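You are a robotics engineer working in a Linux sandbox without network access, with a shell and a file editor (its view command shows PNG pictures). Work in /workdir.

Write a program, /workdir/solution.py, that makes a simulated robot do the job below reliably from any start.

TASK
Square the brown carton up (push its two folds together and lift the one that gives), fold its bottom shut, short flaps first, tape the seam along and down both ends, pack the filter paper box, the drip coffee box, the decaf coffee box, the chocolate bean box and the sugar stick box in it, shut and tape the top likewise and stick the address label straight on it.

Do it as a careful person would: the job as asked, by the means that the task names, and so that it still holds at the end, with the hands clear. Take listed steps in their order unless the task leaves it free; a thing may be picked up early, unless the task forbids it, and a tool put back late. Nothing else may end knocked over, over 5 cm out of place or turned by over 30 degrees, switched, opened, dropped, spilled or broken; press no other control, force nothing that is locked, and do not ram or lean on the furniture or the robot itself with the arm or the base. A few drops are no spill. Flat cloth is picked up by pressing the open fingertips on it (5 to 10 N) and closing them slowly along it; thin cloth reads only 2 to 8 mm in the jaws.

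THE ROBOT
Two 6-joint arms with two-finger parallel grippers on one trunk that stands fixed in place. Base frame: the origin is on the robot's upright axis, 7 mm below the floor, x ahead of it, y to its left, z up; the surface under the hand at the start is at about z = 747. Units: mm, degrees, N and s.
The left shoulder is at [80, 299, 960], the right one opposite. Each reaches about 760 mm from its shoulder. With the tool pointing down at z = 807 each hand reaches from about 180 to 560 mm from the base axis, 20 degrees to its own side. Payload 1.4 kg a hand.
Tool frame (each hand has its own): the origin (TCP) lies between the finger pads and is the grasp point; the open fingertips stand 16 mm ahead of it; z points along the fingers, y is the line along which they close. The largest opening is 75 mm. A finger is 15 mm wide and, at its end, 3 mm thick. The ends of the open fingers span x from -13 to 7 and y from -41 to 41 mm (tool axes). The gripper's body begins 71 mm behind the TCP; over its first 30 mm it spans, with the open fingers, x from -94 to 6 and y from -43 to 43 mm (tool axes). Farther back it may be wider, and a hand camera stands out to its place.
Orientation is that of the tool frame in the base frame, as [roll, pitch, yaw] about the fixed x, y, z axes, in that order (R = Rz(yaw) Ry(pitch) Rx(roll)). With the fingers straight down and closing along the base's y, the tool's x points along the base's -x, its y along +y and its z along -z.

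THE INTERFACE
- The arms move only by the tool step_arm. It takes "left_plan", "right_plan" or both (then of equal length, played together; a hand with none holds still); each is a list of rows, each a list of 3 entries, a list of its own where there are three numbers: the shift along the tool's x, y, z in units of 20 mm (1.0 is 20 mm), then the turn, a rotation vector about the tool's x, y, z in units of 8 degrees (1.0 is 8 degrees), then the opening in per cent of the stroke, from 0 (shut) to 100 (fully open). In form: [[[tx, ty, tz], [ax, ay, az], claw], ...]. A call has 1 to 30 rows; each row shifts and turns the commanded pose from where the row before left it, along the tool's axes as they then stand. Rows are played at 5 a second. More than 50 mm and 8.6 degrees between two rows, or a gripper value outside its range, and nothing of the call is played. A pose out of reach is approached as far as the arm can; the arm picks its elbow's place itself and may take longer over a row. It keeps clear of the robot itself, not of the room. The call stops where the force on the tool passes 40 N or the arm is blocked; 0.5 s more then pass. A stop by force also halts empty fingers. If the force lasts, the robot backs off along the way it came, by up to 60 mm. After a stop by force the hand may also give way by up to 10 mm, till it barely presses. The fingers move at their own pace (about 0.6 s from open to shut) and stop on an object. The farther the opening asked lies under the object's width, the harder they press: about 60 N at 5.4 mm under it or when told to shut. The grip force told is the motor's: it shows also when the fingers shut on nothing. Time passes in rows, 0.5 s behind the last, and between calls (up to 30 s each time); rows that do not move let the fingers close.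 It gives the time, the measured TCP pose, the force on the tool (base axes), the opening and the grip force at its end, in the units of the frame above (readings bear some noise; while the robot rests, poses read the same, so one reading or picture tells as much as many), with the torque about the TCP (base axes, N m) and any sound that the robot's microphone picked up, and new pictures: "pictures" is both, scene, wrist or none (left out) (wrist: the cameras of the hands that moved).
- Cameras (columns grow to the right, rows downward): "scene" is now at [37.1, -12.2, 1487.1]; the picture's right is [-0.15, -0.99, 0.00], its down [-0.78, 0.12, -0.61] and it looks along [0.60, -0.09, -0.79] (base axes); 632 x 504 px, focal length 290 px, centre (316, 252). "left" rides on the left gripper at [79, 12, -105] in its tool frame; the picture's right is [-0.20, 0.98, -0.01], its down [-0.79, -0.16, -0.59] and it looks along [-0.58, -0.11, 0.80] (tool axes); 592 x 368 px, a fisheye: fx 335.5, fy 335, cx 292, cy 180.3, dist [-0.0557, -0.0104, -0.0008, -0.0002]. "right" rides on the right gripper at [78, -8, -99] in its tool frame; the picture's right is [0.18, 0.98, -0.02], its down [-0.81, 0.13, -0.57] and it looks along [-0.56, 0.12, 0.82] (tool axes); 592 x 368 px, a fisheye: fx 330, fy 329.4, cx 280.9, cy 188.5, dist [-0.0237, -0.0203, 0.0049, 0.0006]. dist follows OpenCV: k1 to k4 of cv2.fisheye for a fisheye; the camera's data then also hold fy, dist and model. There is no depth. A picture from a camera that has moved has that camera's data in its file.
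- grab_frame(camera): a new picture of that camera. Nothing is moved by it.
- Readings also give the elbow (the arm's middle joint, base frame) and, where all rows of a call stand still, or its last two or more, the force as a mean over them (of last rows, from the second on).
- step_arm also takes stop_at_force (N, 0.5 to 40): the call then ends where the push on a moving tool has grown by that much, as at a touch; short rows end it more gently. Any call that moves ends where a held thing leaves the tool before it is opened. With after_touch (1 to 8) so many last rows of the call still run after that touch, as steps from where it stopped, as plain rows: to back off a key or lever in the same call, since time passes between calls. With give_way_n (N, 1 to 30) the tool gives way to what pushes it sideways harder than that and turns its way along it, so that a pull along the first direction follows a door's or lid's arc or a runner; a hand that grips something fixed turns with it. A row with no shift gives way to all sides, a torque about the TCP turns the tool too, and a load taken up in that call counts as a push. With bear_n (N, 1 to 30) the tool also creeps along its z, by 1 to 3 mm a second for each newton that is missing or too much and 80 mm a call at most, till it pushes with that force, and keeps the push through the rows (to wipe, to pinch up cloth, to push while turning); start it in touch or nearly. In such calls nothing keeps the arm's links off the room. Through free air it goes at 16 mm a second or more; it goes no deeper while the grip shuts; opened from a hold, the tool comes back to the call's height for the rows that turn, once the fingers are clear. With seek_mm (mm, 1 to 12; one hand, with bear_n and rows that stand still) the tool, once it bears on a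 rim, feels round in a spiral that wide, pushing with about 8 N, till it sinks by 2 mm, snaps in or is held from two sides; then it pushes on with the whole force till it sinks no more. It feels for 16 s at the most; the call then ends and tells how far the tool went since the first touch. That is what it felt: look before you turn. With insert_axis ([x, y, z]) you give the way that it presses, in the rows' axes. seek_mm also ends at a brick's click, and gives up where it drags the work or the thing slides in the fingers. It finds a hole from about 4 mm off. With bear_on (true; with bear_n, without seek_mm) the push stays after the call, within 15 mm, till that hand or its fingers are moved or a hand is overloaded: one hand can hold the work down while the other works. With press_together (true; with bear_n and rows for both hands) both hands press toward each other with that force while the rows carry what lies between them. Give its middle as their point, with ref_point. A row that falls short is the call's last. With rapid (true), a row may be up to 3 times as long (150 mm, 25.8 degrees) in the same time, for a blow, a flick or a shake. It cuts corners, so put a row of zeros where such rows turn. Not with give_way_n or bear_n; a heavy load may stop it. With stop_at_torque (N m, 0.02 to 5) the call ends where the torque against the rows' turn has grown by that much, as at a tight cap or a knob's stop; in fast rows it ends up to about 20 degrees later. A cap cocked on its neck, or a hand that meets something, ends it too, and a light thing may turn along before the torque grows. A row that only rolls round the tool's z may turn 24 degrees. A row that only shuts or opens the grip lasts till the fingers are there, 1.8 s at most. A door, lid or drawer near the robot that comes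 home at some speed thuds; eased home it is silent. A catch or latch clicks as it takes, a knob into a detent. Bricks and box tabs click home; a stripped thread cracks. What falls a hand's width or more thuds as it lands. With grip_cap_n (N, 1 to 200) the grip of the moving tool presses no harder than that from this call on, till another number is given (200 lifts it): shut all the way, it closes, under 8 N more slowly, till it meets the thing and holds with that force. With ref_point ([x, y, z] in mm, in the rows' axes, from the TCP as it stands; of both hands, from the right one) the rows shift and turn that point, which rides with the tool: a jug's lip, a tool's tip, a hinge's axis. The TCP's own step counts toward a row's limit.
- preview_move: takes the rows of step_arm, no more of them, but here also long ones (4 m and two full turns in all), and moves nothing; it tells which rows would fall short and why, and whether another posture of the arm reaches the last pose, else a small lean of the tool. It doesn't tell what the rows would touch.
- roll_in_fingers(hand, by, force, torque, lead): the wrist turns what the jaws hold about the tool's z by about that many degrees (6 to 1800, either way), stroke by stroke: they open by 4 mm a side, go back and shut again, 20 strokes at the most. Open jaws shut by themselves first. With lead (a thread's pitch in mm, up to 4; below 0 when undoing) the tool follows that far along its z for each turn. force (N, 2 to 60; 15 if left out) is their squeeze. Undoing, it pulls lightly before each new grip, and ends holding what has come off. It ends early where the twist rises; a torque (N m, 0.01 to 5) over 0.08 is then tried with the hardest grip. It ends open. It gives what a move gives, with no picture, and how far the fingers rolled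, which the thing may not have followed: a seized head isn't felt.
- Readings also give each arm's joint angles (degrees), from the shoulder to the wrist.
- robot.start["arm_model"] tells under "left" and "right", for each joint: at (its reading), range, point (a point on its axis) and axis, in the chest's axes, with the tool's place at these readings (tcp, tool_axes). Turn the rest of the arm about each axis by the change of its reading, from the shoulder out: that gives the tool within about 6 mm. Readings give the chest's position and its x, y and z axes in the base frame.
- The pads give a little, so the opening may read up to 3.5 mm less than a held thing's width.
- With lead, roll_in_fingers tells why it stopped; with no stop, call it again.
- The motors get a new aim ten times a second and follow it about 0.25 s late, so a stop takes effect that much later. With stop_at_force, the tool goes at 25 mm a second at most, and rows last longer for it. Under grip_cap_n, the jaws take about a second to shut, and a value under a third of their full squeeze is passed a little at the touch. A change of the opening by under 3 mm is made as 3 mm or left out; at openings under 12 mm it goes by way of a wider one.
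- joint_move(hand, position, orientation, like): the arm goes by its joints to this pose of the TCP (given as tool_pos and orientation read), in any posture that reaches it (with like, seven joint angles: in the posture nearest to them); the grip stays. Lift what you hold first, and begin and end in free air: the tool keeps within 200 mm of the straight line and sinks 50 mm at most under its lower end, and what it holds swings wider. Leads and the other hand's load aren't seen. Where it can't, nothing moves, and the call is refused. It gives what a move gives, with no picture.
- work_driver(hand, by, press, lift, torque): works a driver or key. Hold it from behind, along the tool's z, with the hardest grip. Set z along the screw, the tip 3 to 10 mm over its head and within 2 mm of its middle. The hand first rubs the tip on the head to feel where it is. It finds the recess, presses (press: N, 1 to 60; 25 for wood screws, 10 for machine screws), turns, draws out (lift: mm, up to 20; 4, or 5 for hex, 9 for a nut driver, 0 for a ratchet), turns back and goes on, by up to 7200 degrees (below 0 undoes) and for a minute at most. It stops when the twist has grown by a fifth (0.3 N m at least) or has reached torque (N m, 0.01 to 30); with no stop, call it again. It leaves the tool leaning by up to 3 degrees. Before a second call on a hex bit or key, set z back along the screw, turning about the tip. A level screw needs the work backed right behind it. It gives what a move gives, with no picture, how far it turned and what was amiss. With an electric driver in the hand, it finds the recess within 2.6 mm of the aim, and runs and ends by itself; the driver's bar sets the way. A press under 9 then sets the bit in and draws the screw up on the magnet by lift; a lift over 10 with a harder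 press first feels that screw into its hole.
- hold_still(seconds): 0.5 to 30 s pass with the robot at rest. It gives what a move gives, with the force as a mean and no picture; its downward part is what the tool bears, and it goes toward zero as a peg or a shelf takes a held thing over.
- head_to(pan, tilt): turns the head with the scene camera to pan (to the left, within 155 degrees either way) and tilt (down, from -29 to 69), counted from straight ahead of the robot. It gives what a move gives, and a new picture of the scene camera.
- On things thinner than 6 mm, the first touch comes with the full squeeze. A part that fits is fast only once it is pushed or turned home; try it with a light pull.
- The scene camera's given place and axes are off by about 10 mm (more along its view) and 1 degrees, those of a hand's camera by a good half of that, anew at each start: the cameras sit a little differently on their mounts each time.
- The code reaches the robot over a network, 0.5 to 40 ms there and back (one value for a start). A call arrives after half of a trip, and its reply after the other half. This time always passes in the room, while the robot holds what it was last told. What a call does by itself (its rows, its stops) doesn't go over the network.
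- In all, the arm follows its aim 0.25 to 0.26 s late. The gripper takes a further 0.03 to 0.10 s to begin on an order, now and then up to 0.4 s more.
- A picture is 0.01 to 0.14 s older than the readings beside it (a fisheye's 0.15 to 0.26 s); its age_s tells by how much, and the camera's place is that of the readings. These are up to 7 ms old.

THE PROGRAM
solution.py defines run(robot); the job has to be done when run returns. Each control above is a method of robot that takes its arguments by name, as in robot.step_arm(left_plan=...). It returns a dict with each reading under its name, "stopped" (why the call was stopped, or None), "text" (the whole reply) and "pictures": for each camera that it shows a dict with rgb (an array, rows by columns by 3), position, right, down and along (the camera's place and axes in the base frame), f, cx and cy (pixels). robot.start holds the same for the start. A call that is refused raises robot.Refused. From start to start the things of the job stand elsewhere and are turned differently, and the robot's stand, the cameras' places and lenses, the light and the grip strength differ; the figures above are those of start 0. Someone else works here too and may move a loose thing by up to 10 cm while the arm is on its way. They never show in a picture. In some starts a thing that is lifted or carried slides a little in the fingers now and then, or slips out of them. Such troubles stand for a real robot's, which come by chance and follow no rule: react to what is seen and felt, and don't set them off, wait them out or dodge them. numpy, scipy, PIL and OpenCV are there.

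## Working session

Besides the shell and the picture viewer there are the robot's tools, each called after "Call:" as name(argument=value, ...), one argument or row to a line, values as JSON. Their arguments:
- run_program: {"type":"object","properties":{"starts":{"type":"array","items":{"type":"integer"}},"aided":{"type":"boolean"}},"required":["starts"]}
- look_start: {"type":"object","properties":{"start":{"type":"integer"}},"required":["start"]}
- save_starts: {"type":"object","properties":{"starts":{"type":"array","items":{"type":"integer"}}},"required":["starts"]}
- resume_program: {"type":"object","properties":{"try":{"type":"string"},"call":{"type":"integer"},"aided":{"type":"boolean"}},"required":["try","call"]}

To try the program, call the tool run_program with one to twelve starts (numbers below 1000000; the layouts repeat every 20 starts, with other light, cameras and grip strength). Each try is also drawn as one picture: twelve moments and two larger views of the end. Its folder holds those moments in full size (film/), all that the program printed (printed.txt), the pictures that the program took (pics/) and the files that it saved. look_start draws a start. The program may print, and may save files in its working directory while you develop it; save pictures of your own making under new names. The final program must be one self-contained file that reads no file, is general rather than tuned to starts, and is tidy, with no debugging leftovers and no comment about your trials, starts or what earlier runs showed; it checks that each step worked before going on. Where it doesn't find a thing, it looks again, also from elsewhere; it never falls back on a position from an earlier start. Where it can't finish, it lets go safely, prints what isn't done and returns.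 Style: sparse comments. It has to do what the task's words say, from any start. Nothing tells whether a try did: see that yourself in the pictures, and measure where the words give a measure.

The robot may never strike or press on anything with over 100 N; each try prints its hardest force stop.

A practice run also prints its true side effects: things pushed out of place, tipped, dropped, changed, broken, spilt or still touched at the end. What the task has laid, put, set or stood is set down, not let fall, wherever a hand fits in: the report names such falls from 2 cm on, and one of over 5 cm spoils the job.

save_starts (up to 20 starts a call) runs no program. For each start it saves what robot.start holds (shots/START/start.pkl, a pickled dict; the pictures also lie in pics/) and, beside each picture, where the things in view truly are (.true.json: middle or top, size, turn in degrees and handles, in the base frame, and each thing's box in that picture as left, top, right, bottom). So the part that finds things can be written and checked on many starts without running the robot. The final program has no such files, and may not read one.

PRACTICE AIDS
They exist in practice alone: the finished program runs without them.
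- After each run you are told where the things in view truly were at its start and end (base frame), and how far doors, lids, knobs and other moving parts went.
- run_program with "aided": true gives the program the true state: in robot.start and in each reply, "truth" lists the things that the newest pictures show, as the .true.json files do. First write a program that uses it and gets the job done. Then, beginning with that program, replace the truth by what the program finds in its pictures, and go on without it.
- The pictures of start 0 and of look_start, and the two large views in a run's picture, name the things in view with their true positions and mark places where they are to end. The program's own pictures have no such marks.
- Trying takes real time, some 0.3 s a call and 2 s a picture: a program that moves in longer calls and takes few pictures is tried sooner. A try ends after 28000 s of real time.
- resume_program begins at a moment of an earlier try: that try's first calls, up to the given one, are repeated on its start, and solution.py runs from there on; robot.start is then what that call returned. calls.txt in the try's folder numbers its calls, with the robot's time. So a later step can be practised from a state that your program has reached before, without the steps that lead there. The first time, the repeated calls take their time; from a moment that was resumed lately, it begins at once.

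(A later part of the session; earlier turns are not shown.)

```bash
cd /workdir && cat src/see.py
```

```text
# Hue, saturation and lightness ranges, in log chromaticity about the camera's white.
COLOURS = {"table": (95, 160, 0.14, 9, 0), "carton": (-82, -30, 0.12, 0.58, 0), "red": (-33, 24, 0.45, 9, 0),
           "roll": (-75, -30, 0.45, 9, 0), "label": (-180, 180, 0, 0.22, 1.45), "sheet": (-180, 180, 0, 0.2, 1.1),
           "filter paper box": (-180, 180, 0, 0.2, 1.15), "drip coffee box": (-73, -34, 0.55, 9, 0),
           "decaf coffee box": (163, 200, 0.33, 9, 0), "chocolate bean box": (0, 60, 0.2, 0.8, 0),
           "sugar stick box": (-105, -73, 0.45, 9, 0)}


def chroma(view):
    smooth = cv2.GaussianBlur(view.rgb.astype(np.float32), (0, 0), 0.7)
    logs = np.log(smooth + 8)
    return logs[..., 0] - logs[..., 1] + 1j * (logs[..., 2] - logs[..., 1]), smooth.mean(2)


def middling(tints):
    return np.median(tints.real) + 1j * np.median(tints.imag)


def white_balance(views):
    """A camera's tint on white things; the table's lightness and tint; the saturation of any broad green surface."""
    tint, light = (np.array(a) for a in zip(*map(chroma, views)))
    pale = (np.abs(tint - (0.06 - 0.12j)) < 0.22) & (light < 225)
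    white = middling(tint[pale & (light > np.percentile(light[pale], 96))])
    table = ((tint - white) * np.exp(-2.3j)).real > 0.15
    green = (np.abs(np.angle(white - tint, deg=True) - 5) < 25) & (np.abs(np.abs(tint - white) - 0.32) < 0.17)
    return white, np.median(light[table]), middling(tint[table]) - white, abs(middling(tint[green]) - white) if green.mean() > 0.01 else 0


def coloured(view, name):
    if not hasattr(view, "tint"):
        tint, light = chroma(view)
        view.tint, view.light = (tint - view.white[0]) * (light < 236), light / view.white[1]
    first, last, weakest, strongest, darkest = COLOURS[name]
    hue, strength = np.angle(view.tint, deg=True), np.abs(view.tint)
    if name == "decaf coffee box":
        weakest = max(weakest, view.white[3] + 0.12)
    return ((hue - first) % 360 <= last - first) & (strength >= weakest) & (strength < strongest) & (view.light > darkest)


def bare(view):
    return coloured(view, "table") & (np.abs(view.tint / view.white[2] - 1) < 0.45)


def grown(mask, by):
    return cv2.dilate(mask.astype(np.uint8), np.ones((2 * by + 1,) * 2, np.uint8)) > 0


def blobs(mask, least):
    """The mask's patches, largest first, each as its outline."""
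    outlines = cv2.findContours(mask.astype(np.uint8), cv2.RETR_EXTERNAL, cv2.CHAIN_APPROX_NONE)[0]
    return [c[:, 0] for c in sorted(outlines, key=cv2.contourArea, reverse=True) if cv2.contourArea(c) >= least]


def filled(view, outlines):
    return cv2.drawContours(np.zeros(view.rgb.shape[:2], np.uint8), list(outlines), -1, 1, -1) > 0


def hidden(cell, view, point=None, skip=()):
    """The pixels that the robot covers, and known things that are nearer than the point."""
    eye = view.T[:3, 3]
    mask = view.cover([PLATE.corners()] * (view.camera == "scene"), 2).astype(np.uint8)
    for hand, (q, width) in view.hands.items():
        balls = arm_balls(hand, q, hand_balls(width), whole=True)
        for *centre, radius in balls[:32] if hand == view.camera else balls:
            if (centre - eye) @ view.T[:3, 2] > radius:
                at = view.project(centre + (radius + 5) * np.vstack([view.T[:3, :3].T, np.zeros(3)]))
                cv2.circle(mask, tuple(at[3].astype(int).tolist()), int(np.linalg.norm(at - at[3], axis=1).max() * 1.1) + 1, 1, -1)
    if point is not None:
        nearer = [b for b in cell.solids("table", "trunk", *skip).blocks if b.T[2, 3] + b.size.max() / 2 > point[2]
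                  and np.linalg.norm(b.T[:3, 3] - eye) < np.linalg.norm(point - eye) and (b.T[:3, 3] - eye) @ view.T[:3, 2] > 30]
        mask |= view.cover([b.balls(60)[:, :3] for b in nearer])
    return mask > 0


def match(layers, start, span, samples=60):
    """Fit outlines to pictures. Each layer is a view, its pixels' weights, and the convex parts shape(v) to lay over them.
    Gives the parameters v that cover the most weight, how well the first layer is filled, and that weight."""
    start, span = np.array(start, float), np.array(span, float)
    windows = []
    for view, weights, shape in layers:
        seen = view.project(np.vstack([p for step in np.vstack([np.diag(span), -np.diag(span)]) for p in shape(start + step)]))
        low, high = (np.clip(p, 0, weights.shape[::-1]).astype(int) for p in (seen.min(0) - 8, seen.max(0) + 8))
        if (high - low).min() < 4:
            return start, 0.0, 0.0
        zoom = 360 / (high - low).max()
        field = cv2.resize(weights[low[1]:high[1], low[0]:high[0]].astype(np.float32), None, fx=zoom, fy=zoom)
        windows.append((view, shape, low, zoom, field, cv2.GaussianBlur(field, (0, 0), max(2, 0.9 * zoom))))

    def drawn(v, view, shape, low, zoom, field, _):
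        canvas, parts = np.zeros(field.shape, np.uint8), shape(v)
        points = 8 * ((view.project(np.vstack(parts)) - low + 0.5) * zoom - 0.5)
        for part in np.split(np.clip(points, -1e5, 1e5).astype(np.int32), np.cumsum([len(p) for p in parts])[:-1]):
            cv2.fillConvexPoly(canvas, cv2.convexHull(part), 1, shift=3)
        return canvas

    def score(v):
        doubt, canvases = 0.002 * np.sum(((v - start) / span) ** 2), [drawn(v, *w) for w in windows]
        return sum((cv2.mean(w[5], c)[0] - doubt) * cv2.countNonZero(c) / w[3] ** 2 for w, c in zip(windows, canvases))

    v = search(score, start - span, start + span, samples=samples, seeds=[start])[1]
    for step in (1.0, -0.5):
        simplex = v + step * np.vstack([np.zeros(len(v)), np.diag(np.minimum(span, 3))])
        v = minimize(lambda u: -score(u), v, method="Nelder-Mead", options={"initial_simplex": simplex, "xatol": 0.1, "fatol": 9}).x
    covered = windows[0][4][drawn(v, *windows[0]) > 0]
    return v, covered.sum() / (np.maximum(np.abs(covered), 0.2).sum() + 1), score(v)


def weighed(mask, covered):
    return np.where(mask, 1.0, np.where(covered, 0.0, -1.0))


def on_table(cell, view, outline, height=0.0):
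    return view.on_plane(outline, (0, 0, cell.table + height))


def footprint(points):
    """Middle, turn of the longer side, and sides of the smallest rectangle round the points."""
    (x, y), (a, b), turn = cv2.minAreaRect(points[:, :2].astype(np.float32))
    return vec(x, y, wrap(turn + 90 * (b > a), 180)), max(a, b), min(a, b)


def patches(cell, view, mask, height, sizes):
    """The mask's patches over the table whose longer side lies within the sizes, with their footprints."""
    for outline in blobs(mask, 12):
        if view.rays(outline)[:, 2].max() < -0.1:
            middle, length, _ = footprint(on_table(cell, view, outline, height))
            if sizes[0] < length < sizes[1] and cell.inland(middle) > -60:
                yield outline, middle


def find_table(cell, view, points):
    over = points[(np.abs(points[:, :2] - (430, 50)) < (280, 380)).all(1) & (np.abs(points[:, 2] - 755) < 50), 2]
    cell.table = max(over, key=lambda z: np.sum(np.abs(over - z) < 2)) - 13
    cell.blocks["table"] = [Block(pose((600, 0, cell.table - 50)), (1400, 3000, 100))]
    outlines = blobs(opened(bare(view) & ~hidden(cell, view), 3), 1500)
    if not outlines:
        raise Trouble("the table is not in sight")
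    cell.edges = ConvexHull(on_table(cell, view, np.vstack(outlines))[:, :2]).equations


def find_sheet(cell, view):
    """The instruction sheet that stands on the table, to keep clear of it."""
    paper = opened(filled(view, blobs(coloured(view, "sheet") & ~hidden(cell, view), 1500)), 15)
    for outline in blobs(paper, 1500):
        lower = outline[outline[:, 1] > outline[:, 1].max() - 70]
        hull = cv2.approxPolyDP(cv2.convexHull(on_table(cell, view, lower)[:, :2].astype(np.float32)), 20, True)[:, 0]
        sides = [(a, b) for a, b in zip(hull, np.roll(hull, 1, 0)) if abs(a[1] - b[1]) > 200 and cell.inland((a + b) / 2) > 0]
        if sides:
            a, b = min(sides, key=lambda ends: ends[0][0] + ends[1][0])
            turn = wrap(math.degrees(math.atan2(*(a - b)[::-1])) - 90, 180)
            v, quality, _ = match([(view, weighed(paper, False), lambda v: [sheet_block(spot(cell, *v)).corners()])],
                                  (*(a + b) / 2, turn), (40, 60, 12))
            note('sheet', v, round(quality, 2))
            if quality > 0.7:
                cell.blocks.setdefault("sheet", []).append(sheet_block(spot(cell, *v)))


def find_flat_in(cell, view):
    mask = opened(filled(view, blobs(opened(coloured(view, "carton"), 3) & (cell.inland(ground(cell, view)) > 0), 500)), 9)
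    starts = [(*cell.flat[:2, 3], heading(cell.flat))] if cell.flat is not None else []
    for _, (x, y, turn) in patches(cell, view, mask, 8, (250, 520)):
        starts.append((*((x, y) + 75 * rz(wrap(turn - 90, 180))[:2, 1]), wrap(turn - 90, 180)))
    for start in starts:
        weights = carton_weights(cell, view, vec(*start[:2], cell.table))
        v, quality, _ = match([(view, weights, lambda v: [flat_block(spot(cell, *v)).corners()])], start, (50, 50, 20))
        vnote('flat', v, round(quality, 2))
        if quality > 0.7 and abs(v[2]) < 65:
            cell.card_light = np.median(view.light[view.cover([flat_block(spot(cell, *v)).corners()]) & (weights > 0)])
            return spot(cell, *v)


def ground(cell, view):
    rays = view.rays(np.dstack(np.indices(view.rgb.shape[:2])[::-1]))
    return view.T[:3, 3] + rays * ((cell.table - view.T[2, 3]) / np.minimum(rays[..., 2:], -0.01))


def carton_weights(cell, view, middle):
    """Brown counts for less where the room beyond the table, the tape roll or the orange box may be brown too."""
    brown = opened(coloured(view, "carton") | coloured(view, "roll"), 2) > 0
    similar = [b.corners() for n in ("gun", "sheet", "drip coffee box") for b in cell.blocks.get(n, [])]
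    doubtful = (cell.inland(ground(cell, view)) < 0) | view.cover(similar, 1)
    covered = hidden(cell, view, middle, ["carton"]) | (coloured(view, "sheet") & (cell.holding["right"] == "label"))
    weights = weighed(brown | filled(view, blobs(brown & ~doubtful, 500)), covered)
    return np.where((doubtful | hidden(cell, view)) & (weights > 0), 0.3, weights)


def find_gun_in(cell, view, expected=None):
    mask = coloured(view, "red")
    found = [middle[:2] for _, middle in patches(cell, view, opened(mask, 2), 48, (55, 190))]
    starts = [] if expected is None else [(*expected[:2, 3], heading(expected))]
    for hub, handle in itertools.permutations(found, 2):
        if 100 < np.linalg.norm(hub - handle) < 155:
            turn = math.degrees(math.atan2(*(hub - handle)[::-1])) - 12
            starts.append((*(hub - rz(turn)[:2, :2] @ (32, 11)), turn))
    layer = view, weighed(mask, hidden(cell, view)), lambda v: gun_parts(raised(spot(cell, *v), 29), view)[:2]
    for start in starts:
        v, quality, _ = match([layer], start, (15, 15, 10), 10)
        vnote('gun', v, round(quality, 2))
        if quality > 0.7:
            return raised(spot(cell, *v), 29)


def find_label_in(cell, view):
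    fits = []
    for outline, middle in patches(cell, view, opened(coloured(view, "label"), 2), FEEDER[2], (70, 135)):
        face = filled(view, [cv2.convexHull(outline)])
        dark = (view.light < 0.45 * np.median(view.light[face])) & ~bare(view)
        if np.mean(dark[grown(face, 7) & ~grown(face, 2)]) > 0.25:
            fits.append(match([(view, weighed(face, hidden(cell, view)),
                                lambda v: [Block(raised(spot(cell, *v), FEEDER[2]), LABEL).corners()])], (*middle[:2], wrap(middle[2], 90)), (15, 15, 20), 10))
    v, quality, _ = max(fits, key=lambda fit: fit[1], default=(None, 0, 0))
    vnote('label', v, round(quality, 2))
    return raised(spot(cell, *v), FEEDER[2]) if quality > 0.75 else None


def find_box_in(cell, view, name):
    white = name == "filter paper box"
    others = ["gun", "feeder", "sheet"] + [n for n in BOXES if white and n != name] + ["carton"] * (cell.carton is not None)
    mask = coloured(view, name) & ~view.cover([b.corners() for n in others for b in cell.blocks.get(n, [])], 1)
    mask = opened(cv2.morphologyEx((mask & ~hidden(cell, view)).astype(np.uint8), cv2.MORPH_CLOSE, np.ones((3, 3), np.uint8)), 3)
    fits = []
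    for outline, middle in patches(cell, view, mask, 25, (35, 190)):
        patch = filled(view, [cv2.convexHull(outline)])
        lit = np.percentile(view.light[patch], 80)
        if lit < (1.3 if white else 0.6):
            continue
        top = filled(view, [cv2.convexHull(np.argwhere(patch & (view.light > 0.75 * lit))[:, ::-1].astype(np.int32))])
        covered = hidden(cell, view, vec(*middle[:2], cell.table + 20), [name])
        for order in ((0, 1, 2), (0, 2, 1), (1, 2, 0)):
            size = BOXES[name][list(order)]
            v, quality, weight = match([(view, weighed(top, covered), lambda v: [lying(cell, v, size).corners()[1::2]]),
                                        (view, 0.5 * weighed(patch, covered | (view.light < 0.55 * lit)),
                                         lambda v: [lying(cell, v, size).corners()])], middle, (25, 25, 90), 30)
            quality *= np.mean(view.cover([lying(cell, v, size).corners()], 1)[patch])
            vnote('  ', order, round(quality, 2), round(weight / (top.sum() + 0.5 * patch.sum()), 2))
            if quality > 0.65:
                fits.append((weight / (top.sum() + 0.5 * patch.sum()) - 0.03 * (order[2] != 2), lying(cell, v, size)))
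    quality, block = max(fits, key=lambda fit: fit[0], default=(0, None))
    vnote(name[:5], round(quality, 2), len(fits))
    return block


def lying(cell, v, size):
    return Block(raised(spot(cell, *v), size[2] / 2), size)


def fit_carton(cell, view, guess, reach):
    """The carton near its guessed place, with the lean of its walls and of its open flaps."""
    end = int(guess.turns > 1)
    loose = 0.01 + 25 * (guess.turns % 2) * (guess.flaps[end] < 45)

    def posed(v):
        carton = Carton(spot(cell, *v[:3]), guess.turns, guess.flaps, v[3])
        carton.flaps[end] = v[4:]
        return carton

    start = (*guess.place[:2, 3], heading(guess.place), 0, *guess.flaps[end])
    span = (reach, reach, 8 + reach / 4, 0.01 + 25 * (guess.flaps[0, 0] < 45), *loose)
    weights = carton_weights(cell, view, guess.body[:3, 3] - 40 * UP)
    v, quality, weight = match([(view, weights, lambda v: posed(v).parts())], start, span, 2 * reach)
    outline = view.cover(posed(v).parts(), 2)
    spill = np.sum((weights == 1) & grown(outline, 12) & ~outline) / max(np.sum((weights != 0) & outline), 1)
    shading = np.mean((view.cover(posed(v).lid()) == (view.light > 0.75 * cell.card_light))[outline & (weights > 0)])
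    vnote('  fit', guess.turns, v.round(), round(quality, 2), round(spill, 2), round(shading, 2))
    return quality - 2 * spill, shading, posed(np.r_[v[:4], np.where(guess.flaps[end] < 45, np.minimum(v[4:], 30), guess.flaps[end])])


def find_carton_in(cell, view, rolls=(0,)):
    """Its outline is much the same however it is rolled; the lit top tells these apart."""
    known, fits = cell.carton, []
    for n in rolls:
        for reach in (25, 130) * (0 <= known.turns + n <= 3):
            quality, shading, carton = fit_carton(cell, view, known.at(known.place, n), reach)
            if quality > 0.6:
                fits.append((quality + shading - 0.15 * abs(n), carton))
            if quality > 0.82:
                break
    return max(fits, key=lambda fit: fit[0], default=(0, None))[1]


def glances(cell):
    """Pictures to search in: as things stand, with the hands out of the way, then from elsewhere."""
    yield cell.look()
    cell.rest()
    for gaze in ((0, 56), (25, 48), (-25, 48)):
        yield cell.look(gaze=gaze)
    for hand in HANDS:
        if not cell.holding[hand]:
            for T in (chain(hand, vec(*q))[-1] for q in (SURVEY[4], SURVEY[-1])):
                if ease(hand, T, hand_balls(STROKE), cell.solids(beside=hand)) > 15:
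                    cell.travel(hand, T, STROKE, dwell=2)
                    yield cell.look(hand)
            cell.rest(hand)


def look_for(cell, name, finder, *args):
    for view in glances(cell):
        found = finder(cell, view, *args)
        if found is not None:
            return found
    raise Trouble("the %s is nowhere to be seen" % name)


def alike(expected, found, within=12):
    return found is not None and gap(expected, found)[0] < within and abs(wrap(heading(found) - heading(expected), 180)) < within


def confirm(cell, name, place, seen_there):
    """The arms may hinder a last look, so a place that a clear look has since borne out is not doubted again."""
    if not seen_there and not alike(place, cell.doubted, 4):
        cell.doubted = place
        raise Trouble("the %s is not where it was" % name)


def set_carton(cell, carton):
    cell.carton, cell.blocks["carton"] = carton, [carton.block]


def see_carton(cell, rolls=(0,)):
    set_carton(cell, look_for(cell, "carton", find_carton_in, rolls))
    return cell.carton


def confirm_carton(cell):
    if cell.carton is None:
        return confirm(cell, "carton", cell.flat, alike(cell.flat, find_flat_in(cell, cell.look())))
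    found = find_carton_in(cell, cell.look())
    confirm(cell, "carton", cell.carton.place, alike(cell.carton.place, found and found.place))


def confirm_box(cell, hand, name):
    """A close look from the hand, which also mends small errors in the box's turn and sideways place."""
    view, box = cell.look(hand), cell.blocks[name][0]
    inside, around = (view.cover([Block(box.T, box.size + (m, m, 0)).corners()]) for m in (0, 50))
    own = blobs(opened(coloured(view, name) & (inside | around & (cell.inland(ground(cell, view)) > 20)), 3), 300)
    own = filled(view, own and [cv2.convexHull(np.vstack(own))])
    weights = np.select([own, bare(view), hidden(cell, view)], [1, -1, 0], -0.15)
    v, quality, _ = match([(view, weights, lambda v: [lying(cell, v, box.size).corners()])], (*box.T[:2, 3], heading(box.T)), (15, 15, 20), 20)
    error = inv(box.T) @ lying(cell, v, box.size).T
    note('  hover', error[:2, 3].round(), round(heading(error)), round(quality, 2))
    there = quality > 0.7 and np.all(np.less(gap(error, np.eye(4)), (14, 22)))
    confirm(cell, name, box.T, there)
    if there:
        box.T = box.T @ pose((0, error[1, 3], 0), error[:3, :3])
    return box.T


def see_flat(cell):
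    cell.flat = look_for(cell, "flat carton", find_flat_in)
    cell.blocks["carton"] = [flat_block(cell.flat)]
    return cell.flat


def see_gun(cell):
    G = look_for(cell, "tape gun", find_gun_in)
    cell.blocks["gun"] = gun_blocks(G)
    return G


def see_held_gun(cell, hand):
    """The gun's pose in this hand, seen edge on by the head and face on by the other hand."""
    expected, pivot = cell.at(hand) @ inv(cell.gun_grip), pose(cell.gun_grip[:3, 3])

    def posed(v):
        return expected @ pivot @ nudge(v) @ inv(pivot)

    def layers(view):
        red, covered = coloured(view, "red"), hidden(cell, view) & (np.abs(view.tint) < 0.2)
        return [(view, weighed(red, covered), lambda v: gun_parts(posed(v), view)[:2]),
                (view, weighed(red | coloured(view, "roll"), covered), lambda v: gun_parts(posed(v), view))]

    v, quality, _ = match(layers(cell.look(other(hand))) + layers(cell.look()), np.zeros(6), (20, 8, 5, 2, 2, 15))
    note('  held', v.round(1), round(quality, 2))
    if quality < 0.35:
        raise Trouble("the tape gun is not seen in the %s hand" % hand)
    return posed(v)


def see_label(cell):
    cell.label = look_for(cell, "address label", find_label_in)
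    cell.blocks["feeder"] = feeder_blocks(cell.label)
    return cell.label


def see_boxes(cell):
    missing = [n for n in BOXES if n not in cell.packed][::-1]
    cell.rest()
    for view in glances(cell):
        for name in missing[:]:
            block = find_box_in(cell, view, name)
            if block:
                cell.blocks[name] = [block]
                missing.remove(name)
        if not missing:
            return
    raise Trouble("the %s is nowhere to be seen" % missing[0])


def get_ready(cell):
    views = survey(cell)
    points = fit_calibration(cell, views)
    cell.white = {c: white_balance([v for v in views if v.camera == c]) for c in HANDS + ("scene",)}
    view = cell.look()
    find_table(cell, view, points)
    find_sheet(cell, view)


def find_things(cell):
    cell.gun_home = see_gun(cell)
    see_label(cell)
    see_flat(cell)
    see_boxes(cell)
```

```bash
cd /workdir && python3 vw.py 078_start5 | tr '\n' ' ' | cut -c1-2500; cat vw.py; cat exp/common.py
```

```text
55 56 57 58 59 60 65l 67 68 69 70 71 75l 86 91l 102 106l 117 120 126 127 132l 136 141l 152 157l 160 161 162 163 164 169l 173 175 176 177 178 179 182 203 206 209 222 225 228 238 241 251 252 255 267 271 299 302 314 315 317r 328l 329 339r 340 344 391r 392 400l 401 414 415 416 419 431 434 446 449 461 462 465 466 471l 473 474 479l 485 486 491l 497 500 512 513 518l 
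# vw.py run_startS n1 n2 ... [z=zoom] [c=x,y,z] [s=w,h] [cols=] : checkpoint views with known blocks drawn
exec(open('/workdir/dev.py').read())
run=sys.argv[1];kw=dict(a.split('=') for a in sys.argv[2:] if '=' in a);ns=[int(a) for a in sys.argv[2:] if '=' not in a]
L=sorted(int(f.split('_v')[1][:-4]) for f in glob.glob(f'/workdir/runs/{run}/ck_v*.pkl'))
if not ns: print(*['%d%s'%(n,{'scene':''}.get(k:=from_ck(f'{run}/ck_v{n}').view.camera,k[0])) for n in L if n>=int(kw.get('from',0))])
ims=[]
for n in ns:
    n=min(L,key=lambda m:abs(m-n));c=from_ck(f'{run}/ck_v{n}');v=c.view;W=np.array(eval(kw.get('s','400,300')))
    z=float(kw.get('z',1.6)) if v.camera=='scene' else W[0]/592
    P=v.project(vec(*eval(kw.get('c','470,150,800')))) if v.camera=='scene' else vec(296,184)
    if v.camera!='scene': z=-z
    A=np.array([[z,0,W[0]/2-z*P[0]],[0,z,W[1]/2-z*P[1]]])
    im=cv2.warpAffine((255*(v.rgb/255.)**0.75).astype(np.uint8),A,tuple(W),flags=cv2.INTER_CUBIC)
    if kw.get('draw','1')=='1':
        parts=[b.corners() for k,g in c.blocks.items() if k not in('trunk','table','carton') for b in g]+(c.carton.parts()[:1] if c.carton else [b.corners() for b in c.blocks.get('carton',[])])
        for p in parts:
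            if apply(inv(v.T),p)[:,2].min()>20: cv2.polylines(im,[cv2.convexHull((v.project(p)*z+A[:,2]).round().astype(np.int32))],True,(0,255,0))
    cv2.putText(im,str(n),(3,12),0,.4,(255,255,0));ims.append(im)
if ims: tile(ims,int(kw.get('cols',3)))

import os, sys, json, pickle, re, traceback
np.set_printoptions(precision=1,suppress=True,linewidth=200)
START=int(re.search(r'start(\d+)',os.getcwd()).group(1)) if 'start' in os.getcwd() else -1
DRY='DRY' in os.environ
LOG=open('log.txt','w')
def note(*a):
    if DRY and str(a[0])=='>': return
    print(*a,file=LOG,flush=True)
KNOWN={}
def truth(r):
    T={t['name']:t for t in r.get('truth',[])}
    KNOWN.update(T)
    return T
def cstate(r):
    T=truth(r);s=''
    if 'brown carton' in T: c=T['brown carton'];s+='C%s y%g t%g '%(np.array(c['centre']).astype(int),c['yaw'],c['tilt'])
    for n,t in sorted(T.items()):
        if 'now' in t and abs(t['now'])>2.5 and 'carton' in n and not n.endswith('t wall'): s+=''.join(w[0] for w in n.split()[2:])+'=%.0f '%t['now']
    return s
def show(R,tag,hands=HANDS):
    if DRY: return
    r=R.last
    s='%s t=%.0f '%(tag,r['time_s'])
    for h in ([hands] if isinstance(hands,str) else hands):
        s+='%s%s e%s F%s o%.0f '%(h[0],R.at(h)[:3,3].round().astype(int),(R.at(h)[:3,3]-R.aim(h)[:3,3]).round().astype(int),np.array(r[h+'_force']).round().astype(int),r[h+'_opening'])
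    note(re.sub(r'\[ +','[',re.sub(r' +',' ',s)),cstate(R.call('grab_frame',camera='scene')))
_call=Rig.call
NCALL=[0]
def call(self,name,**kw):
    r=_call(self,name,**kw);NCALL[0]+=1;truth(r)
    if DRY: self.heard+=['rip','rip','snap']
    extra=[l for l in r['text'].split('\n') if l and not re.match(r'(heard: (rip|, )+$|time_s|left_|right_|chest|head pan|left joints|right joints|stops so|stopped)',l) and 'mean' not in l and 'picture' not in l.lower()]
    if (extra or r['stopped']) and name!='grab_frame': note('  !call',NCALL[0],(r['stopped'] or '')[:90],*[e.replace('approached as far as the arm can','')[:130] for e in extra])
    return r
Rig.call=call
_play=Rig.play
def play(self,paths,**kw):
    q={h:solve_arm(h,self.arms[h].sent)[0] for h in HANDS};m=999
    for i in range(0,len(next(iter(paths.values()))),2):
        for h,p in paths.items(): g=Goal(p[i][0]);g.push=p[i][2];q[h]=self.arms[h].strained(g)
        m=min(m,Solids([],moved(inv(FOOTING['left']),arm_balls('left',q['left'],PALM,True))).room(moved(inv(FOOTING['right']),arm_balls('right',q['right'],PALM,True))))
    if m<33: note('  tight',round(m),*['%s:%d'%(f.name,f.lineno) for f in traceback.extract_stack()[-5:-2]])
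    return _play(self,paths,**kw)
Rig.play=play
def where(): return ' '.join('%s:%d'%(f.name,f.lineno) for f in traceback.extract_tb(sys.exc_info()[2])[1:5])
def away(robot): robot.head_to(pan=150,tilt=-20)
def flat_(o):
    if isinstance(o,dict): return {k:flat_(v) for k,v in o.items()}
    if isinstance(o,list): return [flat_(v) for v in o]
    if type(o).__name__ in ('Cell','Arm','Block','Carton','View'): return ('@',type(o).__name__,flat_({k:v for k,v in o.__dict__.items() if k not in('robot','last','rgb')}))
    return o
def back_(o):
    if isinstance(o,dict): return {k:back_(v) for k,v in o.items()}
    if isinstance(o,list): return [back_(v) for v in o]
    if isinstance(o,tuple) and len(o)==3 and isinstance(o[0],str) and o[0]=='@':
        c=globals()[o[1]];x=c.__new__(c);x.__dict__.update(back_(o[2]));return x
    return o
def checkpoint(R,name,**extra):
    pickle.dump(dict(cal=(ZERO,FOOTING),cell=flat_(R),known=KNOWN,n=NCALL[0],start=START,extra=flat_(extra)),open('ck_%s.pkl'%name,'wb'))
def resumed(robot,path):
    d=pickle.load(open(path,'rb'));R=back_(d['cell']);R.robot=robot;R.last=robot.start
    R.white={k:(tuple(w)+(0.27,))[:4] for k,w in R.white.items()}
    KNOWN.update(d['known']);NCALL[0]=d['n'];ZERO.update(d['cal'][0]);FOOTING.update(d['cal'][1])
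    if DRY:
        for h in HANDS:
            T=inv(FOOTING[h])@R.arms[h].sent;robot.put(h,T[:3,3],Rotation.from_matrix(T[:3,:3]));robot.r[h+'_opening']=R.arms[h].width
        R.last=dict(robot.r)
    return R,back_(d['extra'])
def tpose(n):
    t=KNOWN[n];return pose(t['centre'],rz(t['yaw']))
def bstate(R,name,F,h='left'):
    if DRY: return
    seen=name in truth(R.call('grab_frame',camera=h));t=KNOWN[name];D=inv(F)@tpose(name);note('   ',name[:5],D[:3,3].round(),round(wrap(heading(D),180)),'tilt',t['tilt'],'' if seen else 'UNSEEN')
def snap(R,tag):
    if DRY: return
    R.look('right');R.look();t=KNOWN['address label'];note(tag,NCALL[0],(R.at('right')[:3,3]-R.aim('right')[:3,3]).round(),np.round(R.last['right_force']),round(R.opening('right'),1),{k:v for k,v in t.items() if k not in('name','box','size')})
def cached_ready(R):
    d=pickle.load(open('/workdir/cal/%d.pkl'%(START%20),'rb'));R.head=d['head']
    for h in HANDS: ZERO[h],R.arms[h].mount,FOOTING[h]=d[h];R.arms[h].sent=FOOTING[h]@R.arms[h].sent
    for h in HANDS: R.go(h, chain(h, vec(*PARK))[-1], STROKE, joints=True, speed=200)
    R.__dict__.update(back_(pickle.load(open('/workdir/cal/%d_seen.pkl'%(START%20),'rb'))))
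if DRY:
    Rig.at=lambda s,h:s.aim(h)
    Rig.joints=lambda s,h:s.arms[h].q
    Rig.opening=lambda s,h:s.arms[h].width or (getattr(s,'dry_width',22) if s.holding[h] in BOXES or sys._getframe(1).f_code.co_name=='take_box' else 22 if s.holding[h] or sys._getframe(1).f_code.co_name=='grip_gun' else 3)
    if 'KEEP' not in os.environ:
        Rig.look=lambda *a,**k:None
        find_gun_in=lambda c,v,*a:c.gun_home
        find_label_in=lambda c,v,*a:c.label
        find_flat_in=lambda c,v:c.flat
        find_carton_in=lambda c,v,*a:c.carton
        find_box_in=lambda c,v,n:c.blocks[n][0]
        confirm_box=lambda c,h,n:c.blocks[n][0].T
        seam_is_taped=lambda c:True
        label_offset=lambda *a:np.eye(4)
        see_held_gun=lambda R,h:R.at(h)@inv(R.gun_grip)
else:
    _look=Rig.look
    def look(R,*a,**k):
        v=_look(R,*a,**k)
        if R.white: checkpoint(R,'v%d'%NCALL[0],view=v,png=cv2.imencode('.png',v.rgb)[1])
        return v
    Rig.look=look
    _see_carton=see_carton
    def see_carton(R,*a):
        P0=R.carton.place;c=_see_carton(R,*a);D=inv(P0)@c.place;s=''
        if 'brown carton' in KNOWN:
            t=KNOWN['brown carton'];yaw=wrap(t['yaw']+90,180)
            p=np.array(t['centre'])-rz(yaw)@ry(90*c.turns+90)@vec(77,3,0);s='err %s %d tilt %g'%((c.place[:2,3]-p[:2]).round(),round(heading(c.place)-yaw),t['tilt'])
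        note('carton@%d'%NCALL[0],c.turns,c.place[:2,3].round(),round(heading(c.place)),'off',D[:2,3].round(),round(heading(D)),'shear',round(c.shear),c.flaps[c.turns//2].round(),s)
        return c
def run_steps(R,first=0,last=99,cached=False):
    for i,(name,step) in enumerate(STEPS):
        if first<=i<=last:
            note('STEP',i,name,'call',NCALL[0],'t',round(R.last['time_s']),time.strftime('%H:%M'),'cpu',round(time.process_time()));checkpoint(R,'s%d'%i)
            if not persist(R,cached_ready if i==0 and (cached or DRY) else step,1 if DRY else TRIES): note('GAVE UP');break
    else: note('STEP',min(last+1,len(STEPS)),'END call',NCALL[0]);checkpoint(R,'s%d'%min(last+1,len(STEPS)))
TRIES=4
def vnote(*a):
    if 'KEEP' in os.environ: note(*a)
```

```bash
cd /workdir && python3 vw.py 078_start5 177 466 471 479 491 518 c=600,200,780 z=2.2 && cat src/rig.py src/plan.py
```

```text
class Trouble(Exception):
    pass


def reading(reply, hand):
    R = Rotation.from_euler("xyz", reply[hand + "_orientation"], degrees=True).as_matrix()
    return FOOTING[hand] @ pose(reply[hand + "_tool_pos"], R)


def gap(A, B):
    return np.linalg.norm(B[:3, 3] - A[:3, 3]), np.linalg.norm(logr(A[:3, :3].T @ B[:3, :3]))


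def nudge(a):
    return pose(a[:3], rotv(a[3:6]))


DOWN = axes((0, 0, -1), x=(-1, 0, 0))
STIFFNESS = np.radians([80.0, 80.0, 80.0, 10.0, 10.0, 10.0])
FRICTION = vec(0.33, 0.85, 0.6, 0.55, 0.55, 0.6)
SAG = vec(0, 0.1, 0.02, 0.35, 0.4, 0.3)
BACKLASH = vec(0.17, 0.04, 0, 0.04, 0.07, 0.05)
STROKE = 75.0


def droop(hand, q):
    weight = vec(0, 0, -10)
    lever = chain(hand, q)[-1][:3, :3] @ vec(-0.035, 0, -0.1)
    return SAG * (jacobian(hand, q).T @ np.r_[weight, np.cross(lever, weight)])


class Arm:
    """One arm: its calibration, and what it was last told."""

    def __init__(self, hand, reply):
        self.hand = hand
        self.mount = inv(reading(reply, hand)) @ View(reply["pictures"][hand]).T
        self.sent = reading(reply, hand)
        self.q = solve_arm(hand, self.sent)[0]
        self.heading = np.zeros(6)
        self.trim = np.zeros(6)
        self.push = np.zeros(6)
        self.load = (0.0, np.zeros(3))
        self.width = min(STROKE, reply[hand + "_opening"])

    def true_pose(self, q):
        return chain(self.hand, q + ZERO[self.hand] + droop(self.hand, q) - BACKLASH * self.heading)[-1]

    @property
    def aim(self):
        return chain(self.hand, self.q + ZERO[self.hand] + droop(self.hand, self.q))[-1]

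    def motor_angles(self, T):
        q, margin = solve_arm(self.hand, T)
        if margin < -0.5:
            raise Trouble("the %s hand cannot reach %s" % (self.hand, T[:3, 3].round()))
        return q - ZERO[self.hand] - droop(self.hand, q)

    def strain(self, q, T, push):
        lift = self.load[0] * UP
        return jacobian(self.hand, q).T @ (push + np.r_[lift, np.cross(T[:3, :3] @ self.load[1] / 1000, lift)]) / STIFFNESS

    def strained(self, goal):
        q = solve_arm(self.hand, goal.T)[0]
        return q + self.strain(q, goal.T, goal.push) - ZERO[self.hand]

    def rows(self, T, width, push):
        """Rows toward true pose T, led so as to beat the joints' friction and to push as asked."""
        q = self.motor_angles(T)
        self.heading = np.clip(self.heading + 5 * (q - self.q), -1, 1)
        self.trim *= np.exp(-np.abs(q - self.q) / 3)
        self.q, self.width, self.push = q, width, push
        lead = (FRICTION + BACKLASH) * self.heading + self.trim + self.strain(q, T, push)
        q = np.clip(q + lead, LIMITS[:, 0] + 0.3, LIMITS[:, 1] - 0.3)
        q[2] = max(q[2], FORE_BEND + 8)
        return chain(self.hand, q)[-1]


class Rig:
    def __init__(self, robot):
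        self.robot = robot
        self.last = robot.start
        self.arms = {h: Arm(h, robot.start) for h in HANDS}
        self.head, self.gaze = np.eye(4), None
        self.white = {}
        self.heard = []

    def call(self, name, **kw):
        reply = getattr(self.robot, name)(**kw)
        for line in reply["text"].splitlines():
            if line.startswith("heard: "):
                self.heard += line[7:].split(", ")
        if "left_tool_pos" in reply:
            self.last = reply
        return reply

    def joints(self, hand):
        return solve_arm(hand, reading(self.last, hand))[0]

    def at(self, hand):
        return self.arms[hand].true_pose(self.joints(hand))

    def aim(self, hand):
        return self.arms[hand].aim

    def opening(self, hand):
        return self.last[hand + "_opening"]

    def play(self, paths, **kw):
        """paths: for each hand a list of (true pose, opening in mm, wrench), all of one length."""
        goals = {h: [(self.arms[h].rows(*step), step[1]) for step in path] for h, path in paths.items()}
        marks = {h: [(self.arms[h].sent, None)] for h in paths}
        for i in range(len(next(iter(paths.values())))):
            spans = [gap(marks[h][-1][0], goals[h][i][0]) for h in paths]
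            n = max(1, math.ceil(max(max(d / 49, a / 8.4) for d, a in spans)))
            for h in paths:
                A, (B, width) = marks[h][-1][0], goals[h][i]
                marks[h] += [(blend(A, B, (k + 1) / n), width) for k in range(n)]
        total = len(next(iter(marks.values()))) - 1
        size = math.ceil(total / math.ceil(total / 30))
        for first in range(0, total, size):
            plans = {}
            for h in paths:
                part = marks[h][first:first + size + 1]
                steps = [(inv(A) @ B, width) for (A, _), (B, width) in zip(part, part[1:])]
                plans[h + "_plan"] = [[(D[:3, 3] / 20).tolist(), (logr(D[:3, :3]) / 8).tolist(),
                                       float(np.clip(100 * width / STROKE, 0, 100))] for D, width in steps]
                self.arms[h].sent = part[-1][0]
            try:
                reply = self.call("step_arm", **plans, **kw)
            except self.robot.Refused as refusal:
                reply = {"stopped": str(refusal)}
            if reply["stopped"] or "out of reach" in reply["text"]:
                for h in paths:
                    self.resync(h)
                raise Trouble(reply["stopped"] or "an arm fell short of its goal")

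    def resync(self, hand):
        arm = self.arms[hand]
        arm.sent, arm.q = reading(self.last, hand), self.joints(hand)
        arm.trim, arm.push = np.zeros(6), np.zeros(6)
        try:
            self.call("joint_move", hand=hand, position=list(self.last[hand + "_tool_pos"]),
                      orientation=list(self.last[hand + "_orientation"]), like=list(self.last[hand + "_joint angles"]))
        except self.robot.Refused as refusal:
            print("The %s arm keeps its last aim: %s" % (hand, refusal))

    def leg(self, hand, A, B, speed, joints):
        d, a = gap(A, B)
        n = max(1, math.ceil(max(5 * d / speed, a / min(7.5, max(2.5, speed / 12)))))
        if not joints:
            return n, lambda s: blend(A, B, s)
        qa, qb = solve_arm(hand, A)[0], solve_arm(hand, B)[0]
        return math.ceil(1.1 * n), lambda s: chain(hand, qa + s * (qb - qa))[-1]

    def move(self, goals, speed=150, joints=False, dwell=0, **kw):
        """goals: for each hand a list of Goal; the hands pass their goals together."""
        goals = {h: [g if isinstance(g, Goal) else Goal(g) for g in (G if isinstance(G, list) else [G])]
                 for h, G in goals.items()}
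        now = {h: (self.aim(h), self.arms[h].width, self.arms[h].push) for h in goals}
        paths = {h: [] for h in goals}
        for i in range(max(map(len, goals.values()))):
            stage = {h: G[min(i, len(G) - 1)] for h, G in goals.items()}
            pace = min([g.speed for g in stage.values() if g.speed] or [speed])
            for h, g in stage.items():
                self.arms[h].motor_angles(g.T)
            legs = {h: self.leg(h, now[h][0], g.T, pace, joints) for h, g in stage.items()}
            n = max([k for k, _ in legs.values()]
                    + [math.ceil(np.linalg.norm((g.push - now[h][2])[:3]) / 4) for h, g in stage.items()])
            for h, g in stage.items():
                _, width, push = now[h]
                width = width if g.width is None else g.width
                paths[h] += [(legs[h][1](s), width, push + s * (g.push - push)) for s in np.arange(1, n + 1) / n]
                now[h] = (g.T, width, g.push)
        for h, path in paths.items():
            path += path[-1:] * dwell
            for T, _, _ in path:
                if solve_arm(h, T)[1] < -0.5:
                    raise Trouble("the %s hand cannot pass %s" % (h, T[:3, 3].round()))
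        return self.play(paths, **kw)

    def go(self, hand, T, width=None, push=None, **kw):
        return self.move({hand: Goal(T, width, push)}, **kw)

    def grip(self, hand, width, **kw):
        arm = self.arms[hand]
        return self.play({hand: [(arm.aim, width, arm.push)] * (8 if kw else 4)}, **kw)

    def settle(self, *hands, within=1.2, tries=3):
        for _ in range(tries):
            off = [h for h in hands if gap(self.at(h), self.aim(h))[0] > within]
            if not off:
                break
            for h in off:
                arm = self.arms[h]
                error = arm.q + BACKLASH * arm.heading - self.joints(h)
                far = np.abs(error) > 0.1
                flip = far & (np.sign(error) * arm.heading < 0.9)
                arm.trim = np.clip(np.where(flip, 0, arm.trim + 0.8 * error * far), -2, 2)
                arm.heading = np.where(far, np.sign(error), arm.heading)
            self.play({h: [(self.aim(h), self.arms[h].width, self.arms[h].push)] for h in off})

    def look(self, camera="scene", gaze=(0, 56)):
        if camera == "scene" and gaze != self.gaze:
            self.call("head_to", pan=gaze[0], tilt=gaze[1])
            self.gaze = gaze
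        view = View(self.call("grab_frame", camera=camera)["pictures"][camera])
        view.camera, view.white = camera, self.white.get(camera)
        if camera == "scene":
            view.given = view.T
            view.T = view.T @ self.head
        else:
            view.q, view.heading = self.joints(camera), self.arms[camera].heading.copy()
            view.T = self.at(camera) @ self.arms[camera].mount
        view.hands = {h: (solve_arm(h, self.at(h))[0], self.opening(h)) for h in HANDS}
        return view


class Goal:
    """A true tool pose, an opening, and a force (base axes) to exert at a point (tool axes)."""

    def __init__(self, T, width=None, push=None, speed=None, at=(0, 0, 14)):
        self.T, self.width, self.speed = T, width, speed
        self.push = np.zeros(6) if push is None else np.r_[push, np.cross(T[:3, :3] @ at / 1000, push)]


NOTHING = np.zeros((0, 4))


class Block:
    def __init__(self, T, size):
        self.T, self.size = T, np.asarray(size, float)

    def corners(self):
        return apply(self.T, (np.indices((2, 2, 2)).reshape(3, 8).T - 0.5) * self.size)

    def balls(self, step=35):
        grid = np.meshgrid(*[np.linspace(-s / 2, s / 2, 2 + int(s / step)) for s in self.size])
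        return np.c_[apply(self.T, np.reshape(grid, (3, -1)).T), np.zeros(grid[0].size)]


class Solids:
    """Blocks and balls to keep clear of."""

    def __init__(self, blocks, balls=NOTHING):
        self.blocks, self.balls = list(blocks), balls
        self.axes = np.hstack([np.zeros((3, 0))] + [b.T[:3, :3] for b in blocks])
        self.middle = np.ravel([b.T[:3, 3] @ b.T[:3, :3] for b in blocks])
        self.half = np.ravel([b.size / 2 for b in blocks])

    def gaps(self, balls):
        near = np.full(len(balls), 1e3)
        if self.blocks:
            d = (np.abs(balls[:, :3] @ self.axes - self.middle) - self.half).reshape(len(balls), -1, 3)
            near = (np.sqrt((np.maximum(d, 0) ** 2).sum(2)) + np.minimum(d.max(2), 0)).min(1)
        if len(self.balls):
            near = np.minimum(near, (cdist(balls[:, :3], self.balls[:, :3]) - self.balls[:, 3]).min(1))
        return near - balls[:, 3]

    def room(self, balls):
        return self.gaps(balls).min()


FINGER = np.array([[5, -14, 2], [-2, -14, 2], [5, -5, 2.5], [-9, -5, 2.5], [4, 5, 3], [-19, 5, 3], [3, 20, 4],
                   [-14, 20, 4], [-32, 20, 4], [0, 38, 7], [-25, 38, 7], [-50, 40, 7], [-6, 58, 13], [-30, 58, 13],
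                   [-58, 58, 13], [-85, 61, 12]], float)
PALM = np.array([[x, y, -79, 11] for x in (-4, -44, -84) for y in (-33, 0, 33)]
                + [[-44, 0, -z, 31] for z in (105, 135, 166)]
                + [[-83, 0, -100, 14], [15, 0, -122, 9], [50, 0, -122, 9], [87, 0, -114, 24]], float)
PLATE = Block(pose((-60, 0, 880)), (420, 820, 24))
TRUNK = [Block(PLATE.T, PLATE.size + (38, 28, 36)), Block(pose((-20, 0, 1200)), (80, 80, 700)), Block(pose((-60, 0, 700)), (446, 820, 360))]


def moved(T, balls):
    return np.column_stack([apply(T, balls[:, :3]), balls[:, 3]])


def hand_balls(width):
    """Balls that fill a hand, from the fingertips back."""
    x, h, r = np.repeat(FINGER, 2, axis=0).T
    return np.vstack([np.c_[x, np.resize([1, -1], len(x)) * (width / 2 + r), -h, r], PALM])


def arm_balls(hand, q, tool_balls, whole=False):
    shoulder, elbow, wrist, knuckle, T = chain(hand, q)
    plane = rz(-side(hand) * q[0])
    motor = knuckle + 0.15 * (wrist - knuckle) - np.outer((52, 76), plane @ ry(q[1] + q[2] + q[3])[:, 0])
    fore = wrist + np.outer((0, 0.2, 0.4, 0.6, 0.8), elbow - 60 * plane @ ry(q[1] + q[2])[:, 0] - wrist)
    upper = elbow + np.outer((0, 0.25, 0.5, 0.72, 0.94, 1.15), shoulder - elbow)
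    links = np.column_stack([np.vstack([motor, fore, upper]), (34, 34, 38, 35, 35, 44, 48, 50, 44, 44, 46, 46, 46)])
    return np.vstack([moved(T, tool_balls), links if whole else links[:-3]])


def ease(hand, T, tool_balls, solids):
    """How far (mm) a pose is from the joints' limits, from the solids and from the arm's own root."""
    q, margin = solve_arm(hand, T)
    if margin < 0:
        return margin - 100
    balls = arm_balls(hand, q, tool_balls, whole=True)
    return min(3 * margin, solids.room(balls[:-3]), Solids([], balls[-6:]).room(balls[:len(tool_balls)]))


def search(score, low, high, enough=np.inf, samples=300, seeds=()):
    """The best score within the bounds, and where: random samples, then hill climbing from the best."""
    dice = np.random.default_rng(0)
    low, high = np.array(low, float), np.array(high, float)
    starts = [np.array(s, float) for s in seeds] + list(dice.uniform(low, high, (samples, len(low))))
    found = []
    for best, v in sorted(((score(v), v) for v in starts), key=lambda o: -o[0])[:4]:
        for step in 0.15 * np.geomspace(1, 0.05, 40 * len(low)):
            if best >= enough:
                return best, v
            u = np.clip(v + dice.normal(0, step * (high - low)) * (dice.random(len(low)) < 0.6), low, high)
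            value = score(u)
            if value > best:
                best, v = value, u
        found.append((best, v))
    return max(found, key=lambda o: o[0])


def best_of(options, score, enough):
    """The first option that scores enough, else the best one."""
    tried = []
    for option in options:
        tried.append((score(option), option))
        if tried[-1][0] >= enough:
            break
    return max(tried, key=lambda o: o[0])[1]


def route(hand, a, b, tool_balls, solids, margin=25):
    """Joint-space way from a to b that keeps clear; near its ends it may be as tight as they are."""
    ends = [(chain(hand, q)[-1], solids.room(arm_balls(hand, q, tool_balls)) - 2) for q in (a, b)]
    weights = vec(1.3, 1.3, 1, 0.8, 0.7, 0.6)

    def free(p, q):
        n = 2 + int(np.abs((q - p) * weights).max() / 2.5)
        for s in sorted(np.linspace(0, 1, n), key=lambda s: abs(s - 0.5)):
            T = chain(hand, p + s * (q - p))[-1]
            need = min([margin] + [c + 0.15 * np.dot(gap(T, E), (1, 2)) for E, c in ends])
            balls = arm_balls(hand, p + s * (q - p), tool_balls, whole=True)
            if solids.room(balls[:-3]) < need or Solids([], balls[-6:]).room(balls[:len(tool_balls)]) < 0:
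                return False
        return True

    if free(a, b):
        return [b]
    dice = np.random.default_rng(0)
    low, high = np.maximum(LIMITS[:, 0], (-70, -45, 30, -80, 0, -118)) + 4, LIMITS[:, 1] - 4
    trees = [[[a]], [[b]]]
    for attempt in range(900):
        near, far = trees[attempt % 2], trees[1 - attempt % 2]
        stem = near[dice.integers(len(near)) if attempt > 20 else 0]
        q = stem[-1] + dice.choice((0.3, 1, 1)) * (dice.uniform(0, 0.5) * (far[0][0] - stem[-1])
                                                   + dice.normal((0, -6, -4, 0, 0, 0), 12))
        if dice.random() < 0.35:
            q = solve_arm(hand, raised(chain(hand, stem[-1])[-1] @ nudge(dice.normal(0, 6, 6)), dice.uniform(10, 150)))[0]
        q = np.clip(q, low, high)
        if not free(stem[-1], q):
            continue
        near.append(stem + [q])
        for twig in sorted(far, key=lambda t: np.linalg.norm((t[-1] - q) * weights))[:2]:
            if free(q, twig[-1]):
                way = (near[-1] + twig[::-1])[::-1 if attempt % 2 else 1]
                short, i = [], 0
                while i < len(way) - 1:
                    i = next(j for j in range(len(way) - 1, i, -1) if j == i + 1 or free(way[i], way[j]))
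                    short.append(way[i])
                return short
    if margin > 5:
        return route(hand, a, b, tool_balls, solids, margin / 2.3)
    raise Trouble("the %s arm finds no free way" % hand)


def tip(p, R):
    """The tool pose that has the fingertips at p."""
    return pose(p, R) @ pose((0, 0, -16))


def raised(T, z):
    return pose((0, 0, z)) @ T


def slant(bearing, tilt, spin):
    """Tool axes: fingers down, the camera turned by spin from the robot's side, then tipped toward a bearing."""
    return rz(bearing) @ ry(-tilt) @ rz(spin - bearing) @ DOWN


def heading(T):
    return math.degrees(math.atan2(T[1, 0], T[0, 0]))


class Cell(Rig):
    """The robot among the things that it knows of."""

    def __init__(self, robot):
        super().__init__(robot)
        self.table, self.edges = None, None
        self.blocks = {"trunk": TRUNK}
        self.held = {h: NOTHING for h in HANDS}
        self.holding = {h: None for h in HANDS}
        self.flat = self.carton = self.card_light = self.gun_home = self.gun_grip = self.label = self.taken_at = self.doubted = None
        self.packed, self.label_style, self.loosened, self.label_laid = [], None, False, False

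    def solids(self, *skip, beside=None):
        blocks = [b for name, group in self.blocks.items() if name not in skip for b in group]
        if beside is None:
            return Solids(blocks)
        h = other(beside)
        balls = arm_balls(h, solve_arm(h, self.at(h))[0], self.tool_balls(h), whole=True)
        told = moved(FOOTING[beside], self.told_balls(h, Goal(self.aim(h), push=self.arms[h].push[:3])))
        return Solids(blocks, np.vstack([balls + (0, 0, 0, 8), told + (0, 0, 0, 15)]))

    def told_balls(self, hand, goal):
        """Where the robot's own guard against collisions takes the arm to be."""
        return moved(inv(FOOTING[hand]), arm_balls(hand, self.arms[hand].strained(goal), PALM, whole=True))

    def apart(self, stage, balls=PALM):
        """The room between the two arms at these goals."""
        left, right = (arm_balls(h, solve_arm(h, stage[h].T)[0], balls, whole=True) for h in HANDS)
        told = [self.told_balls(h, stage[h]) for h in HANDS]
        return min(1.5 * Solids([], left).room(right), Solids([], told[0]).room(told[1]) - 25)

    def inland(self, points):
        """How far these points lie inside the table's edges."""
        return -(points[..., :2] @ self.edges[:, :2].T + self.edges[:, 2]).max(-1)

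    def tool_balls(self, hand, width=0):
        return np.vstack([hand_balls(max(self.opening(hand), width)), self.held[hand]])

    def hold(self, hand, name=None, balls=NOTHING, weight=0.0, middle=(0, 0, 0)):
        self.holding[hand], self.held[hand], self.arms[hand].load = name, balls, (weight, np.array(middle, float))

    def travel(self, hand, T, width=None, speed=200, **kw):
        self.arms[hand].motor_angles(T)
        way = route(hand, solve_arm(hand, self.aim(hand))[0], solve_arm(hand, T)[0], self.tool_balls(hand, width or 0),
                    self.solids(beside=hand))
        return self.move({hand: [Goal(chain(hand, q)[-1], width) for q in way]}, joints=True, speed=speed, **kw)

    def rest(self, *hands):
        for h in hands or HANDS:
            T = chain(h, vec(*PARK))[-1]
            if not self.holding[h] and gap(T, self.aim(h))[0] > 15:
                self.travel(h, T)
```

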